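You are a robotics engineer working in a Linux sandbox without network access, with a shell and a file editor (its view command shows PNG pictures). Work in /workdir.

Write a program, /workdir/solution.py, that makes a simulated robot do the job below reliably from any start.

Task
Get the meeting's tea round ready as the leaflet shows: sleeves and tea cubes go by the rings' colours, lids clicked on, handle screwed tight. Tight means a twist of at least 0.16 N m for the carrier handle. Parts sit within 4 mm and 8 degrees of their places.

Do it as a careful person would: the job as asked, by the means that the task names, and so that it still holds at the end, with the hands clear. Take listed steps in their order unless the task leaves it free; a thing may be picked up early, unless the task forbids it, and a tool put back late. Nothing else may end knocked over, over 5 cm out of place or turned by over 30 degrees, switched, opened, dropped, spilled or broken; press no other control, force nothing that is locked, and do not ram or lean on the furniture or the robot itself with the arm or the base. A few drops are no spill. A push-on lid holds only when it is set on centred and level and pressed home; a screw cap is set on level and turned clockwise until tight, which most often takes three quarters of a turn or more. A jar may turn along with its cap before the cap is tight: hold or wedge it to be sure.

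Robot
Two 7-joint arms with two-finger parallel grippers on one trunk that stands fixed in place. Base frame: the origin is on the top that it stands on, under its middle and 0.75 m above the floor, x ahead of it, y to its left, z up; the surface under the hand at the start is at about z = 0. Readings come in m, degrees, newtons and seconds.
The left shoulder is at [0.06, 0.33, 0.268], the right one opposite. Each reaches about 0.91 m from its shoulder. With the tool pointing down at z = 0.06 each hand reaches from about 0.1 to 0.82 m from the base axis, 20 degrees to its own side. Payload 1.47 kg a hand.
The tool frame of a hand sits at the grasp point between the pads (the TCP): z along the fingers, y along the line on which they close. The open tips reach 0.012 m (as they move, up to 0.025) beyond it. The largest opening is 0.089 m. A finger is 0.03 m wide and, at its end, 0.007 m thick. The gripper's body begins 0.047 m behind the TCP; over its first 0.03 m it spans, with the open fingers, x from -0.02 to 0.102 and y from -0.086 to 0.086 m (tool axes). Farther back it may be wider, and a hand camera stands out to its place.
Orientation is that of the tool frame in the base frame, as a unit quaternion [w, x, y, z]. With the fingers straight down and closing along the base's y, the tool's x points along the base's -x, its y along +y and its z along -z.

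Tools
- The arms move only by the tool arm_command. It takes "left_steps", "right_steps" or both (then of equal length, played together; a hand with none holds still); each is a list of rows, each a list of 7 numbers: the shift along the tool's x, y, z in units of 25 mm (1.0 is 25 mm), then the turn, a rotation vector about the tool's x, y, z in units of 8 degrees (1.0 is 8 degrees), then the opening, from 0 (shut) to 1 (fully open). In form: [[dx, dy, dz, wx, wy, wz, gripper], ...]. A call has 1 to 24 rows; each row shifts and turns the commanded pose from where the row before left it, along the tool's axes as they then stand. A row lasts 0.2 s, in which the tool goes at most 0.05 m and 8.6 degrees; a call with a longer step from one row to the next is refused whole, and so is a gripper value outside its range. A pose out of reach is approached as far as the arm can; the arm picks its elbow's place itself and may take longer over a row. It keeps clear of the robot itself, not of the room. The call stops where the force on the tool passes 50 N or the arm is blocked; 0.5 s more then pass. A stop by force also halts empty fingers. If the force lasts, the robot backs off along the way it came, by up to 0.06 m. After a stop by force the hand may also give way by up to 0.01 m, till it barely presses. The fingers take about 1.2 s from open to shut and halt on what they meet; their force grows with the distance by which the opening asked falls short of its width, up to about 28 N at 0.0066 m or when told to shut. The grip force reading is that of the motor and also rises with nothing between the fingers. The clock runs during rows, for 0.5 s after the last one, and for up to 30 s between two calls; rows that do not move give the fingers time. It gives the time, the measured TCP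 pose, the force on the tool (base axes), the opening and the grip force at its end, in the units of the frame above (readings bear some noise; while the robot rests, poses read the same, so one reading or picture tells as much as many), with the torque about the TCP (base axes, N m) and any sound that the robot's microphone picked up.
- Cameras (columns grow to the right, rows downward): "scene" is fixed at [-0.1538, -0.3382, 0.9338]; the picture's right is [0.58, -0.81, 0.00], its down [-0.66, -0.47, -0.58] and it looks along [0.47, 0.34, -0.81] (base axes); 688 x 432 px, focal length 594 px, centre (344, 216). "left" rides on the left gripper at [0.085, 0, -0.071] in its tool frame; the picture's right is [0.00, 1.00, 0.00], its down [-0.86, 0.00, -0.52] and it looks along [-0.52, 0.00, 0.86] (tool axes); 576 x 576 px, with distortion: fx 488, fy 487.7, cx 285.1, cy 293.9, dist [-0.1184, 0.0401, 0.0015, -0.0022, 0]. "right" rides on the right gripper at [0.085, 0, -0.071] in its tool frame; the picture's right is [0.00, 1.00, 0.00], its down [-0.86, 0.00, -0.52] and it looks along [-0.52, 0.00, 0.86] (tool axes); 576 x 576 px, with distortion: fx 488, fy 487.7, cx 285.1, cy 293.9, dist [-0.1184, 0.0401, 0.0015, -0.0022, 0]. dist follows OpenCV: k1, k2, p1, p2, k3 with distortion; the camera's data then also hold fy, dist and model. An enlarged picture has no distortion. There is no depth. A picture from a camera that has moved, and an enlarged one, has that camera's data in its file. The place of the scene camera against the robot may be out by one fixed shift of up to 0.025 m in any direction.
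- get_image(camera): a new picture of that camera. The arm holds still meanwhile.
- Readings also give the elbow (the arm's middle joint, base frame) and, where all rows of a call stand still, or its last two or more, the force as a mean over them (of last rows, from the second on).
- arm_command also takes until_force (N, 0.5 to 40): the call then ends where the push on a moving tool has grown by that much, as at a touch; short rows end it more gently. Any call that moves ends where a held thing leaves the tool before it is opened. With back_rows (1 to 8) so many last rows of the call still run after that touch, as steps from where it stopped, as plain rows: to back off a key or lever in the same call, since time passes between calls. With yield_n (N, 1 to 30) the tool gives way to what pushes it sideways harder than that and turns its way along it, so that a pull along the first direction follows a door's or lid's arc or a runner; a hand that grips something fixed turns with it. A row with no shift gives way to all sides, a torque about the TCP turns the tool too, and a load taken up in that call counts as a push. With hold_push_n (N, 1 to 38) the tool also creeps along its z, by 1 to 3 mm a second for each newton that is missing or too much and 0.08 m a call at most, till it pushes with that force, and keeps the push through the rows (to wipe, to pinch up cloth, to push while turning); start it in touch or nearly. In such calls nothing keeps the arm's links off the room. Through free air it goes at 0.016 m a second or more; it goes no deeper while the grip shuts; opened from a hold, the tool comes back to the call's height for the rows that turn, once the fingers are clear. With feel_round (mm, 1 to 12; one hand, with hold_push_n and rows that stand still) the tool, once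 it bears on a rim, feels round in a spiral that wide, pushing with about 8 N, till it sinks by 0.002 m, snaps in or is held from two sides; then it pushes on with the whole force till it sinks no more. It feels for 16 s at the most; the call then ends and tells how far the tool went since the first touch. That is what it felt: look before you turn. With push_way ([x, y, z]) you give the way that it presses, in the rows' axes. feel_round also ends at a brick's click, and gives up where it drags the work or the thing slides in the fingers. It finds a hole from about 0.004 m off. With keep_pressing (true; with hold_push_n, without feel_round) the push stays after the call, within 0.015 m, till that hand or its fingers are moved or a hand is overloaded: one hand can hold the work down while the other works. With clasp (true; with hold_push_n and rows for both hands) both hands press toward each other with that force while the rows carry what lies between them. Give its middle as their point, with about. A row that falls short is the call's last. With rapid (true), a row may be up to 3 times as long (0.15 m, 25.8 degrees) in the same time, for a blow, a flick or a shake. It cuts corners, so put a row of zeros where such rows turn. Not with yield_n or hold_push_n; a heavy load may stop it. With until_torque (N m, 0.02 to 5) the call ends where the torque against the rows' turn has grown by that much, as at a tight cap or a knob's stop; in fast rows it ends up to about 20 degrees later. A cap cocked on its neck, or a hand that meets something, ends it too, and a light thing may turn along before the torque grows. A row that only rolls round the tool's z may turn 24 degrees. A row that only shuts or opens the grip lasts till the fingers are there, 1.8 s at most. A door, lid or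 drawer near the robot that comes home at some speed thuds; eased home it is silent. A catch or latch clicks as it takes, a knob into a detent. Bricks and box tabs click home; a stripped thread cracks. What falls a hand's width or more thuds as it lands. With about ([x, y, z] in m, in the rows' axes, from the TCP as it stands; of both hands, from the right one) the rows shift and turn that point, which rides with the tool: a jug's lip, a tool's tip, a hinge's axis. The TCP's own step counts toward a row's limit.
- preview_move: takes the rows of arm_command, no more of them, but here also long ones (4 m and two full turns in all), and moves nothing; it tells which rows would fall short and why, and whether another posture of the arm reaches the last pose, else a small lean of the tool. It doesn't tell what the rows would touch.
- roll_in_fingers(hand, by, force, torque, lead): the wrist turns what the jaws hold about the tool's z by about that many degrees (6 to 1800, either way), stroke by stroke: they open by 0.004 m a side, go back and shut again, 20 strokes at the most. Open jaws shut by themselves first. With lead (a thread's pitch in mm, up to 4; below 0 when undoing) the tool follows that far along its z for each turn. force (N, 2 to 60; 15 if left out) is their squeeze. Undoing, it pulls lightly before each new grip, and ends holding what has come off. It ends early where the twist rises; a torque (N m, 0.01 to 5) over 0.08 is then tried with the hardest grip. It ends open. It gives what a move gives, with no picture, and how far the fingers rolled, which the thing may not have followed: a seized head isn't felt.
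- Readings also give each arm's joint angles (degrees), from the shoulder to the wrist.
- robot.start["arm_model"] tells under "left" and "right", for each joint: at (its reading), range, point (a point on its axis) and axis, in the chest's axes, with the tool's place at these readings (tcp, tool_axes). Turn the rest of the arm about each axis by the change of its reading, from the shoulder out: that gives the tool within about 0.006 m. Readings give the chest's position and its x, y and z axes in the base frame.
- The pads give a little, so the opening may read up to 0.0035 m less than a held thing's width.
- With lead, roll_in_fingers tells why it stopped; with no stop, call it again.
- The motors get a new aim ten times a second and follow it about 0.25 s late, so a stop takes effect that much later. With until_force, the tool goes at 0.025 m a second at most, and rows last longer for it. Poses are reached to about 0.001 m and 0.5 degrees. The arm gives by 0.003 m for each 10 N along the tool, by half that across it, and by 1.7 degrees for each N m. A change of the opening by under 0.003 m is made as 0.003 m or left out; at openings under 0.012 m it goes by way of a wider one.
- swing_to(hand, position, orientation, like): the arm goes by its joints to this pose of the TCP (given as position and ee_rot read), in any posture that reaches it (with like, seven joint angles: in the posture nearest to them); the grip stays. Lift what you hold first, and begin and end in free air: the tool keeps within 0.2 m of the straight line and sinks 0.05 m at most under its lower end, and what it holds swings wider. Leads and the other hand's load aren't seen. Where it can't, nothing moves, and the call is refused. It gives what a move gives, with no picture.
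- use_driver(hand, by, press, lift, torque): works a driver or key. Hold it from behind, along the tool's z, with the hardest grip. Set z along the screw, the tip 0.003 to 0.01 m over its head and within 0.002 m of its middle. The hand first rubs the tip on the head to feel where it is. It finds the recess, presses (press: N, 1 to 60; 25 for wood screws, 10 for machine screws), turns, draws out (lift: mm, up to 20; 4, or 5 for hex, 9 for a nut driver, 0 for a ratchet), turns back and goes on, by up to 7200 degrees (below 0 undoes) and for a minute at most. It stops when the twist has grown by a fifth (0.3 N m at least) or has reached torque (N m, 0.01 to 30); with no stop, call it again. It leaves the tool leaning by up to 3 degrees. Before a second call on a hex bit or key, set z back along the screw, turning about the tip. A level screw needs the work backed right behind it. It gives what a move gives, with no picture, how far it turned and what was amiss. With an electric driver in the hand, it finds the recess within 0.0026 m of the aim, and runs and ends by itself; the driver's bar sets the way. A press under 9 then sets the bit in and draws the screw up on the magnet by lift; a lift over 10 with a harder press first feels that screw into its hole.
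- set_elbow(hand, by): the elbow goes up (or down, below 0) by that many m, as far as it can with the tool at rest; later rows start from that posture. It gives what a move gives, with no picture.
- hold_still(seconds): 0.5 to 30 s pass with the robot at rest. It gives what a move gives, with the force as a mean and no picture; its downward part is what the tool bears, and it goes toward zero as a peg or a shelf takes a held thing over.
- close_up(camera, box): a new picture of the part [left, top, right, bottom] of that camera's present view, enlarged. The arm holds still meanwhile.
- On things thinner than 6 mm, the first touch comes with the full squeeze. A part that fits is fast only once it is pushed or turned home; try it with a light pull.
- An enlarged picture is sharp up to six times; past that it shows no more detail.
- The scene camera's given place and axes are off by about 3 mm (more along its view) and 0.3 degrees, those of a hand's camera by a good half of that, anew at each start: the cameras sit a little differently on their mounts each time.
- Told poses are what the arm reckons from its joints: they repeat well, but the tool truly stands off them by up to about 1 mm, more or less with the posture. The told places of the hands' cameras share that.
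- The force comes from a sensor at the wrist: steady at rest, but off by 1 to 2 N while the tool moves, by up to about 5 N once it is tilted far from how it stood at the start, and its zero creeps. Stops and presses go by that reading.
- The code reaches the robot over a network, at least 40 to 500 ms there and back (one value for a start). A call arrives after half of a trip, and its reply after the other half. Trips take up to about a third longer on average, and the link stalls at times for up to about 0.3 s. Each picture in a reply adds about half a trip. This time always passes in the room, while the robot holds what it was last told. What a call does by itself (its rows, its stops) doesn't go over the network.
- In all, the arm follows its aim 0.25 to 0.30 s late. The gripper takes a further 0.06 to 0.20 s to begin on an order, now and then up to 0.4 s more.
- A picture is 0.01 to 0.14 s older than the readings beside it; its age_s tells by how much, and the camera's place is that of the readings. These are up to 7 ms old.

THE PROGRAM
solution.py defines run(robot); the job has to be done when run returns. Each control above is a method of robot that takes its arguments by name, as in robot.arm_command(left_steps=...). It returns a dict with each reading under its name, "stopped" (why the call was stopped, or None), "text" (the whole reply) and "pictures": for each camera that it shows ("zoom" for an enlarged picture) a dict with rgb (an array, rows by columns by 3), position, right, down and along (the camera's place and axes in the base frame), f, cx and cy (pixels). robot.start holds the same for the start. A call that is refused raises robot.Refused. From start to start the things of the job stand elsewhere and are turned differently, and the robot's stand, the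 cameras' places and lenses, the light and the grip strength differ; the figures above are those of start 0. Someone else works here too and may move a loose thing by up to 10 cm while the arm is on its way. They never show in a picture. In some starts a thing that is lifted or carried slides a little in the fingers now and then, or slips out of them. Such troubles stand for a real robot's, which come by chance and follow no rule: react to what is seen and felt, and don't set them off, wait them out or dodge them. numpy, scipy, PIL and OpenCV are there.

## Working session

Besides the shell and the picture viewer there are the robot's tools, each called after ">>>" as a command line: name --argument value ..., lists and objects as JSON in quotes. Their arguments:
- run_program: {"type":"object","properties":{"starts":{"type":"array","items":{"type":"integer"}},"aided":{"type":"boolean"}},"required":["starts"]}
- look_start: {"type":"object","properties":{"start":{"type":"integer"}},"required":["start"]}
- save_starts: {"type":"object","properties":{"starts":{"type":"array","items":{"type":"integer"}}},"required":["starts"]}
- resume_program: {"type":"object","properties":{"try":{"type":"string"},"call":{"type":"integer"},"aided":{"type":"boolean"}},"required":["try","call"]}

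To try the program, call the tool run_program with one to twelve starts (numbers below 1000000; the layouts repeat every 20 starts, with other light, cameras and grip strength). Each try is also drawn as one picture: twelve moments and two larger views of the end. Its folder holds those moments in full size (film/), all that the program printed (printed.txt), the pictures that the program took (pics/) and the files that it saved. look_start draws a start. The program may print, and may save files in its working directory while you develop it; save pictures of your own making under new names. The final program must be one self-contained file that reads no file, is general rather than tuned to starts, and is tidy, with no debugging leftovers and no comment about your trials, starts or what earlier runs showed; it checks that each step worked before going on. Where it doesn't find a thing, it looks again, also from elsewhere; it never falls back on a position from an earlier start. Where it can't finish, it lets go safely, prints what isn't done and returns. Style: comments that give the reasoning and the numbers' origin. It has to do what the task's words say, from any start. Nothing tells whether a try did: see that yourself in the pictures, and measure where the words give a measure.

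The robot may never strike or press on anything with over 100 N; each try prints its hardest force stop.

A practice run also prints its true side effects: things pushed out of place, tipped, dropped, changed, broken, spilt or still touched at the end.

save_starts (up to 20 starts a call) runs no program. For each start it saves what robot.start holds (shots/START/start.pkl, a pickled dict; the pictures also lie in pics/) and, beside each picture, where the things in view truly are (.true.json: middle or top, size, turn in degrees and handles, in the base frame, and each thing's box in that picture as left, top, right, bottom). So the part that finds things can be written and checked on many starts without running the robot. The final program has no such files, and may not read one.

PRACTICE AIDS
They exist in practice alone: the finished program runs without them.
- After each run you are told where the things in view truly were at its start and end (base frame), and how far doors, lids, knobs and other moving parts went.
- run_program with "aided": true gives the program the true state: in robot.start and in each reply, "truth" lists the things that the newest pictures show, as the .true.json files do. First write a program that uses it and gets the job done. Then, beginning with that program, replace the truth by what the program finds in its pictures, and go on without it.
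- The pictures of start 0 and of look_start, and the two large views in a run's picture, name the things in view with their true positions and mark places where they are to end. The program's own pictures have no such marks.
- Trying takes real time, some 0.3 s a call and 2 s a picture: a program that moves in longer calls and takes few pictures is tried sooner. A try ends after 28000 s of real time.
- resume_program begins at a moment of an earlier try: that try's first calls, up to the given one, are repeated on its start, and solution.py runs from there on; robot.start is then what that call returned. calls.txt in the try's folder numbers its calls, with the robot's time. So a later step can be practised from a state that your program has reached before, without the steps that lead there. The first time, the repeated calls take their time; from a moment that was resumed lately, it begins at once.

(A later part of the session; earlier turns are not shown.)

>>> run_program --starts '[141,143,145,146,147,152,155,159]' --aided true

```text
start 141: the program ran to its end; ended at 1413 s after 907 calls; force stops 0; side effects: none; picture: runs/033_start141/film.png
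truly, at the start (base frame, m): green cup sleeve middle [0.357, 0.26, 0.022], turned -90.0 degrees; small tea cup middle [0.452, 0.355, 0.038], turned -90.0 degrees; green tea cube middle [0.265, -0.193, 0.02], turned -13.0 degrees; red cup sleeve middle [0.452, -0.06, 0.022], turned -90.0 degrees; small tea cup middle [0.501, -0.161, 0.038], turned -171.0 degrees; red tea cube middle [0.243, 0.244, 0.02], turned -178.0 degrees; yellow cup sleeve middle [0.357, -0.06, 0.022], turned -90.0 degrees; small tea cup middle [0.356, 0.364, 0.038], turned -90.0 degrees; yellow tea cube middle [0.271, 0.4, 0.02], turned -19.0 degrees; blue cup sleeve middle [0.452, 0.26, 0.022], turned -90.0 degrees; small tea cup middle [0.357, -0.155, 0.038], turned -90.0 degrees; blue tea cube middle [0.243, -0.016, 0.02], turned 75.0 degrees; room card middle [0.222, 0.15, 0.031], turned -90.0 degrees; cup lid middle [0.484, 0.454, 0.017], turned -21.0 degrees; cup lid middle [0.508, -0.254, 0.015], turned 107.0 degrees; cup lid middle [0.316, 0.481, 0.017], turned -22.0 degrees
truly, at the end (base frame, m): green cup sleeve middle [0.43, 0.148, 0.044], turned -92.0 degrees; small tea cup middle [0.431, 0.148, 0.044], turned -117.0 degrees; green tea cube middle [0.432, 0.147, 0.031], turned 0.0 degrees; red cup sleeve middle [0.43, 0.052, 0.044], turned -60.0 degrees; small tea cup middle [0.431, 0.052, 0.044], turned -142.0 degrees; red tea cube middle [0.432, 0.051, 0.031], turned 179.0 degrees; yellow cup sleeve middle [0.334, 0.148, 0.044], turned -135.0 degrees; small tea cup middle [0.335, 0.148, 0.044], turned -134.0 degrees; yellow tea cube middle [0.335, 0.148, 0.031], turned -90.0 degrees; blue cup sleeve middle [0.334, 0.052, 0.044], turned -120.0 degrees; small tea cup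 middle [0.334, 0.052, 0.044], turned -73.0 degrees; blue tea cube middle [0.335, 0.052, 0.031], turned 90.0 degrees; room card middle [0.222, 0.15, 0.031], turned -90.0 degrees; cup lid middle [0.484, 0.454, 0.017], turned -21.0 degrees; cup lid middle [0.509, -0.254, 0.015], turned 107.0 degrees; cup lid middle [0.316, 0.481, 0.017], turned -23.0 degrees
Stopped: the yellow cube would not go into its place (Unfinished).
Not in place: card, handle, yellow cube, lid, lid, lid, lid.

start 143: the program ran to its end; ended at 1120 s after 821 calls; force stops 0; side effects: none; picture: runs/033_start143/film.png
truly, at the start (base frame, m): green cup sleeve middle [0.338, 0.167, 0.022], turned 100.0 degrees; small tea cup middle [0.35, 0.304, 0.038], turned -94.0 degrees; green tea cube middle [0.193, -0.225, 0.02], turned 13.0 degrees; red cup sleeve middle [0.428, -0.152, 0.022], turned 147.0 degrees; small tea cup middle [0.452, -0.255, 0.038], turned -90.0 degrees; red tea cube middle [0.198, 0.149, 0.02], turned -96.0 degrees; yellow cup sleeve middle [0.316, -0.155, 0.022], turned 3.0 degrees; small tea cup middle [0.178, 0.231, 0.035], turned 169.0 degrees; yellow tea cube middle [0.257, 0.322, 0.02], turned 11.0 degrees; blue cup sleeve middle [0.452, 0.16, 0.022], turned -90.0 degrees; small tea cup middle [0.207, -0.326, 0.038], turned 30.0 degrees; blue tea cube middle [0.227, -0.14, 0.02], turned -88.0 degrees; room card middle [0.222, 0.05, 0.031], turned -90.0 degrees; cup lid middle [0.452, -0.35, 0.017], turned -90.0 degrees; cup lid middle [0.316, -0.358, 0.017], turned 173.0 degrees; carrier handle middle [0.21, -0.036, 0.019], turned 101.0 degrees
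truly, at the end (base frame, m): green cup sleeve middle [0.431, 0.048, 0.044], turned 70.0 degrees; small tea cup middle [0.335, 0.048, 0.044], turned -138.0 degrees; green tea cube middle [0.432, 0.048, 0.031], turned -1.0 degrees; red cup sleeve middle [0.43, -0.048, 0.044], turned 103.0 degrees; small tea cup middle [0.431, -0.048, 0.044], turned -60.0 degrees; red tea cube middle [0.431, -0.048, 0.031], turned 180.0 degrees; yellow cup sleeve middle [0.334, 0.048, 0.044], turned 17.0 degrees; small tea cup middle [0.431, 0.048, 0.044], turned 110.0 degrees; yellow tea cube middle [0.335, 0.047, 0.031], turned 0.0 degrees; blue cup sleeve middle [0.334, -0.048, 0.044], turned -121.0 degrees; small tea cup middle [0.335, -0.048, 0.044], turned 30.0 degrees; blue tea cube middle [0.336, -0.048, 0.031], turned -89.0 degrees; room card middle [0.222, 0.05, 0.031], turned -90.0 degrees; cup lid middle [0.481, 0.407, 0.014], turned -139.0 degrees; cup lid middle [0.452, -0.35, 0.017], turned -90.0 degrees; cup lid middle [0.322, 0.403, 0.016], turned -72.0 degrees
Stopped: the blue cube would not go into its place (Unfinished).
Not in place: card, handle, blue cube, lid, lid, lid, lid.

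start 145: the program ran to its end; ended at 1014 s after 752 calls; force stops 0; side effects: none; picture: runs/033_start145/film.png
truly, at the start (base frame, m): green cup sleeve middle [0.357, 0.21, 0.022], turned -90.0 degrees; small tea cup middle [0.452, 0.305, 0.038], turned -90.0 degrees; green tea cube middle [0.236, -0.273, 0.02], turned -139.0 degrees; red cup sleeve middle [0.434, -0.121, 0.022], turned 97.0 degrees; small tea cup middle [0.452, -0.205, 0.038], turned -90.0 degrees; red tea cube middle [0.203, 0.244, 0.02], turned -38.0 degrees; yellow cup sleeve middle [0.357, -0.11, 0.022], turned -90.0 degrees; small tea cup middle [0.342, 0.303, 0.038], turned 79.0 degrees; yellow tea cube middle [0.231, 0.295, 0.02], turned -94.0 degrees; blue cup sleeve middle [0.452, 0.21, 0.022], turned -90.0 degrees; small tea cup middle [0.357, -0.205, 0.038], turned -90.0 degrees; blue tea cube middle [0.275, -0.073, 0.02], turned -87.0 degrees; room card middle [0.222, 0.1, 0.031], turned -90.0 degrees; cup lid middle [0.509, 0.406, 0.015], turned 95.0 degrees; cup lid middle [0.452, -0.3, 0.017], turned -90.0 degrees; cup lid middle [0.357, 0.4, 0.017], turned -90.0 degrees
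truly, at the end (base frame, m): green cup sleeve middle [0.43, 0.098, 0.044], turned -58.0 degrees; small tea cup middle [0.43, 0.097, 0.044], turned -119.0 degrees; green tea cube middle [0.429, 0.097, 0.031], turned -88.0 degrees; red cup sleeve middle [0.43, 0.002, 0.044], turned 106.0 degrees; small tea cup middle [0.43, 0.002, 0.044], turned -77.0 degrees; red tea cube middle [0.43, 0.002, 0.031], turned -90.0 degrees; yellow cup sleeve middle [0.334, 0.098, 0.044], turned -45.0 degrees; small tea cup middle [0.335, 0.098, 0.044], turned 47.0 degrees; yellow tea cube middle [0.335, 0.099, 0.031], turned -90.0 degrees; blue cup sleeve middle [0.334, 0.002, 0.044], turned -133.0 degrees; small tea cup middle [0.334, 0.002, 0.044], turned -61.0 degrees; blue tea cube middle [0.334, 0.002, 0.031], turned -90.0 degrees; room card middle [0.222, 0.1, 0.031], turned -90.0 degrees; cup lid middle [0.509, 0.406, 0.015], turned 95.0 degrees; cup lid middle [0.452, -0.3, 0.017], turned -90.0 degrees; cup lid middle [0.357, 0.4, 0.017], turned -90.0 degrees
Stopped: the yellow cube would not go into its place (Unfinished).
Not in place: card, handle, yellow cube, lid, lid, lid, lid.

start 146: the program ran to its end; ended at 1138 s after 878 calls; force stops 0; side effects: none; picture: runs/033_start146/film.png
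truly, at the start (base frame, m): green cup sleeve middle [0.287, 0.166, 0.022], turned -74.0 degrees; small tea cup middle [0.427, 0.27, 0.038], turned -162.0 degrees; green tea cube middle [0.149, -0.188, 0.02], turned -96.0 degrees; red cup sleeve middle [0.393, -0.161, 0.022], turned 28.0 degrees; small tea cup middle [0.402, -0.255, 0.038], turned -90.0 degrees; red tea cube middle [0.143, 0.184, 0.02], turned -106.0 degrees; yellow cup sleeve middle [0.307, -0.16, 0.022], turned -90.0 degrees; small tea cup middle [0.194, 0.335, 0.038], turned 22.0 degrees; yellow tea cube middle [0.163, 0.254, 0.02], turned -135.0 degrees; blue cup sleeve middle [0.402, 0.16, 0.022], turned -90.0 degrees; small tea cup middle [0.202, -0.332, 0.038], turned -95.0 degrees; blue tea cube middle [0.166, -0.146, 0.02], turned 139.0 degrees; room card middle [0.172, 0.05, 0.031], turned -90.0 degrees; cup lid middle [0.403, 0.376, 0.017], turned -179.0 degrees; cup lid middle [0.389, -0.389, 0.017], turned -15.0 degrees; cup lid middle [0.31, 0.274, 0.017], turned 149.0 degrees
truly, at the end (base frame, m): green cup sleeve middle [0.38, 0.048, 0.044], turned -86.0 degrees; small tea cup middle [0.38, 0.048, 0.044], turned 171.0 degrees; green tea cube middle [0.381, 0.048, 0.031], turned -90.0 degrees; red cup sleeve middle [0.38, -0.048, 0.044], turned 40.0 degrees; small tea cup middle [0.38, -0.048, 0.044], turned -58.0 degrees; red tea cube middle [0.38, -0.048, 0.031], turned -180.0 degrees; yellow cup sleeve middle [0.284, 0.048, 0.044], turned -91.0 degrees; small tea cup middle [0.284, 0.047, 0.044], turned 23.0 degrees; yellow tea cube middle [0.285, 0.046, 0.031], turned 179.0 degrees; blue cup sleeve middle [0.284, -0.048, 0.044], turned -114.0 degrees; small tea cup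 middle [0.284, -0.049, 0.044], turned -95.0 degrees; blue tea cube middle [0.285, -0.049, 0.031], turned -179.0 degrees; room card middle [0.172, 0.05, 0.031], turned -90.0 degrees; cup lid middle [0.403, 0.376, 0.017], turned -179.0 degrees; cup lid middle [0.389, -0.389, 0.017], turned -15.0 degrees; cup lid middle [0.31, 0.274, 0.017], turned 149.0 degrees
Stopped: the yellow cube would not go into its place (Unfinished).
Not in place: card, handle, yellow cube, lid, lid, lid, lid.

start 147: the program ran to its end; ended at 1370 s after 729 calls; force stops 0; side effects: none; picture: runs/033_start147/film.png
truly, at the start (base frame, m): green cup sleeve middle [0.361, 0.237, 0.022], turned -59.0 degrees; small tea cup middle [0.452, 0.305, 0.038], turned -90.0 degrees; green tea cube middle [0.231, -0.2, 0.02], turned -152.0 degrees; red cup sleeve middle [0.452, -0.11, 0.022], turned -90.0 degrees; small tea cup middle [0.247, -0.297, 0.038], turned 175.0 degrees; red tea cube middle [0.286, 0.243, 0.02], turned 139.0 degrees; yellow cup sleeve middle [0.362, -0.165, 0.022], turned 106.0 degrees; small tea cup middle [0.178, 0.365, 0.035], turned -98.0 degrees; yellow tea cube middle [0.262, 0.351, 0.02], turned -143.0 degrees; blue cup sleeve middle [0.452, 0.21, 0.022], turned -90.0 degrees; small tea cup middle [0.18, -0.12, 0.036], turned 105.0 degrees; blue tea cube middle [0.272, -0.154, 0.02], turned 163.0 degrees; room card middle [0.222, 0.1, 0.031], turned -90.0 degrees; cup lid middle [0.513, 0.419, 0.015], turned -122.0 degrees; cup lid middle [0.509, -0.358, 0.013], turned -160.0 degrees; cup lid middle [0.357, 0.4, 0.017], turned -90.0 degrees
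truly, at the end (base frame, m): green cup sleeve middle [0.43, 0.098, 0.044], turned -75.0 degrees; red cup sleeve middle [0.43, 0.002, 0.044], turned -75.0 degrees; small tea cup middle [0.43, 0.003, 0.044], turned -173.0 degrees; yellow cup sleeve middle [0.335, 0.098, 0.044], turned 138.0 degrees; small tea cup middle [0.334, 0.098, 0.044], turned -154.0 degrees; blue cup sleeve middle [0.334, 0.003, 0.044], turned -120.0 degrees; small tea cup middle [0.335, 0.003, 0.044], turned 134.0 degrees; room card middle [0.282, 0.05, 0.059], turned -90.0 degrees; cup lid middle [0.43, 0.098, 0.078], turned -90.0 degrees; cup lid middle [0.43, 0.003, 0.078], turned -90.0 degrees; cup lid middle [0.334, 0.098, 0.078], turned -91.0 degrees; cup lid middle [0.335, 0.003, 0.078], turned -90.0 degrees; carrier handle middle [0.382, 0.05, 0.1], turned -101.0 degrees; wireless charging pad middle [0.36, -0.575, 0.005], turned -90.0 degrees; mobile phone middle [0.35, -0.715, 0.004], turned -6.0 degrees; tea towel middle [0.446, 0.765, 0.003], its own corners [[0.319, 0.865, 0.001], [0.319, 0.859, 0.003], [0.327, 0.86, 0.004], [0.33, 0.863, 0.007]], 26% lying open
The tea round is ready.

start 152: the program ran to its end; ended at 1278 s after 762 calls; force stops 0; side effects: none; picture: runs/033_start152/film.png
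truly, at the start (base frame, m): green cup sleeve middle [0.357, 0.21, 0.022], turned -90.0 degrees; small tea cup middle [0.487, 0.315, 0.038], turned 60.0 degrees; green tea cube middle [0.267, -0.24, 0.02], turned 39.0 degrees; red cup sleeve middle [0.452, -0.11, 0.022], turned -90.0 degrees; small tea cup middle [0.452, -0.205, 0.038], turned -90.0 degrees; red tea cube middle [0.256, 0.175, 0.02], turned -18.0 degrees; yellow cup sleeve middle [0.357, -0.11, 0.022], turned -90.0 degrees; small tea cup middle [0.305, 0.29, 0.038], turned -180.0 degrees; yellow tea cube middle [0.21, 0.265, 0.02], turned 59.0 degrees; blue cup sleeve middle [0.452, 0.21, 0.022], turned -90.0 degrees; small tea cup middle [0.361, -0.252, 0.038], turned 99.0 degrees; blue tea cube middle [0.243, -0.052, 0.02], turned 48.0 degrees; room card middle [0.222, 0.1, 0.031], turned -90.0 degrees; cup lid middle [0.482, 0.45, 0.014], turned -86.0 degrees; cup lid middle [0.489, -0.318, 0.017], turned 167.0 degrees; cup lid middle [0.317, 0.449, 0.017], turned 147.0 degrees
truly, at the end (base frame, m): green cup sleeve middle [0.43, 0.096, 0.044], turned -57.0 degrees; small tea cup middle [0.43, 0.096, 0.044], turned 28.0 degrees; red cup sleeve middle [0.426, 0.0, 0.044], turned -92.0 degrees; small tea cup middle [0.425, 0.0, 0.044], turned -80.0 degrees; red tea cube middle [0.426, 0.001, 0.031], turned -6.0 degrees; yellow cup sleeve middle [0.334, 0.1, 0.044], turned -48.0 degrees; blue cup sleeve middle [0.33, 0.004, 0.044], turned -123.0 degrees; small tea cup middle [0.33, 0.005, 0.044], turned 124.0 degrees; blue tea cube middle [0.331, 0.004, 0.031], turned 87.0 degrees; room card middle [0.279, 0.054, 0.059], turned -93.0 degrees; cup lid middle [0.43, 0.096, 0.078], turned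 -94.0 degrees; cup lid middle [0.425, 0.0, 0.078], turned -94.0 degrees; cup lid middle [0.334, 0.1, 0.078], turned -92.0 degrees; cup lid middle [0.33, 0.005, 0.078], turned -95.0 degrees; carrier handle middle [0.379, 0.05, 0.1], turned -100.0 degrees; wireless charging pad middle [0.36, -0.575, 0.005], turned -90.0 degrees
The tea round is ready.

start 155: the program ran to its end; ended at 1042 s after 785 calls; force stops 0; side effects: none; picture: runs/033_start155/film.png
truly, at the start (base frame, m): green cup sleeve middle [0.298, 0.273, 0.022], turned -104.0 degrees; small tea cup middle [0.402, 0.355, 0.038], turned -90.0 degrees; green tea cube middle [0.179, -0.122, 0.02], turned 131.0 degrees; red cup sleeve middle [0.402, -0.06, 0.022], turned -90.0 degrees; small tea cup middle [0.218, -0.2, 0.038], turned -130.0 degrees; red tea cube middle [0.133, 0.249, 0.017], turned -129.0 degrees; yellow cup sleeve middle [0.307, -0.06, 0.022], turned -90.0 degrees; small tea cup middle [0.271, 0.36, 0.038], turned -180.0 degrees; yellow tea cube middle [0.176, 0.333, 0.02], turned 127.0 degrees; blue cup sleeve middle [0.402, 0.26, 0.022], turned -90.0 degrees; small tea cup middle [0.335, -0.164, 0.038], turned 103.0 degrees; blue tea cube middle [0.151, -0.061, 0.02], turned -100.0 degrees; room card middle [0.172, 0.15, 0.031], turned -90.0 degrees; cup lid middle [0.414, 0.478, 0.017], turned -130.0 degrees; cup lid middle [0.433, -0.239, 0.017], turned -167.0 degrees; cup lid middle [0.307, 0.45, 0.017], turned -90.0 degrees
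truly, at the end (base frame, m): green cup sleeve middle [0.381, 0.148, 0.044], turned -148.0 degrees; small tea cup middle [0.381, 0.148, 0.044], turned -117.0 degrees; green tea cube middle [0.381, 0.147, 0.031], turned 180.0 degrees; red cup sleeve middle [0.38, 0.052, 0.044], turned -75.0 degrees; small tea cup middle [0.285, 0.053, 0.044], turned -114.0 degrees; red tea cube middle [0.379, 0.052, 0.031], turned 178.0 degrees; yellow cup sleeve middle [0.284, 0.148, 0.044], turned -72.0 degrees; small tea cup middle [0.284, 0.148, 0.044], turned 135.0 degrees; yellow tea cube middle [0.284, 0.149, 0.031], turned 90.0 degrees; blue cup sleeve middle [0.284, 0.052, 0.044], turned -121.0 degrees; small tea cup middle [0.38, 0.052, 0.044], turned 117.0 degrees; blue tea cube middle [0.284, 0.052, 0.031], turned -91.0 degrees; room card middle [0.172, 0.15, 0.031], turned -90.0 degrees; cup lid middle [0.414, 0.478, 0.017], turned -130.0 degrees; cup lid middle [0.433, -0.239, 0.017], turned -167.0 degrees; cup lid middle [0.307, 0.45, 0.017], turned -90.0 degrees
Stopped: the yellow cube would not go into its place (Unfinished).
Not in place: card, handle, yellow cube, lid, lid, lid, lid.

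start 159: the program ran to its end; ended at 1517 s after 1073 calls; force stops 0; side effects: none; picture: runs/033_start159/film.png
truly, at the start (base frame, m): green cup sleeve middle [0.357, 0.21, 0.022], turned -90.0 degrees; small tea cup middle [0.452, 0.305, 0.038], turned -90.0 degrees; green tea cube middle [0.253, -0.155, 0.02], turned 70.0 degrees; red cup sleeve middle [0.452, -0.11, 0.022], turned -90.0 degrees; small tea cup middle [0.452, -0.205, 0.038], turned -90.0 degrees; red tea cube middle [0.289, 0.189, 0.02], turned -6.0 degrees; yellow cup sleeve middle [0.321, -0.128, 0.022], turned 1.0 degrees; small tea cup middle [0.357, 0.305, 0.038], turned -90.0 degrees; yellow tea cube middle [0.164, 0.309, 0.012], turned 102.0 degrees; blue cup sleeve middle [0.452, 0.21, 0.022], turned -90.0 degrees; small tea cup middle [0.225, -0.25, 0.038], turned -123.0 degrees; blue tea cube middle [0.213, -0.103, 0.02], turned 3.0 degrees; room card middle [0.222, 0.1, 0.031], turned -90.0 degrees; cup lid middle [0.492, 0.4, 0.017], turned 105.0 degrees; cup lid middle [0.478, -0.349, 0.015], turned -91.0 degrees; cup lid middle [0.372, 0.455, 0.016], turned 173.0 degrees
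truly, at the end (base frame, m): green cup sleeve middle [0.43, 0.098, 0.044], turned -91.0 degrees; small tea cup middle [0.43, 0.098, 0.044], turned -119.0 degrees; green tea cube middle [0.431, 0.098, 0.031], turned 91.0 degrees; red cup sleeve middle [0.43, 0.002, 0.044], turned -77.0 degrees; small tea cup middle [0.43, 0.002, 0.044], turned -75.0 degrees; red tea cube middle [0.43, 0.003, 0.031], turned 0.0 degrees; yellow cup sleeve middle [0.335, 0.098, 0.044], turned 32.0 degrees; small tea cup middle [0.335, 0.098, 0.044], turned -118.0 degrees; yellow tea cube middle [0.337, 0.097, 0.031], turned 90.0 degrees; blue cup sleeve middle [0.334, 0.002, 0.044], turned -137.0 degrees; small tea cup middle [0.334, 0.002, 0.044], turned -97.0 degrees; blue tea cube middle [0.335, 0.002, 0.031], turned 0.0 degrees; room card middle [0.222, 0.1, 0.031], turned -90.0 degrees; cup lid middle [0.492, 0.4, 0.017], turned 105.0 degrees; cup lid middle [0.479, -0.349, 0.014], turned -91.0 degrees; cup lid middle [0.372, 0.456, 0.015], turned 173.0 degrees
Stopped: the yellow cube would not go into its place (Unfinished).
Not in place: card, handle, yellow cube, lid, lid, lid, lid.
```

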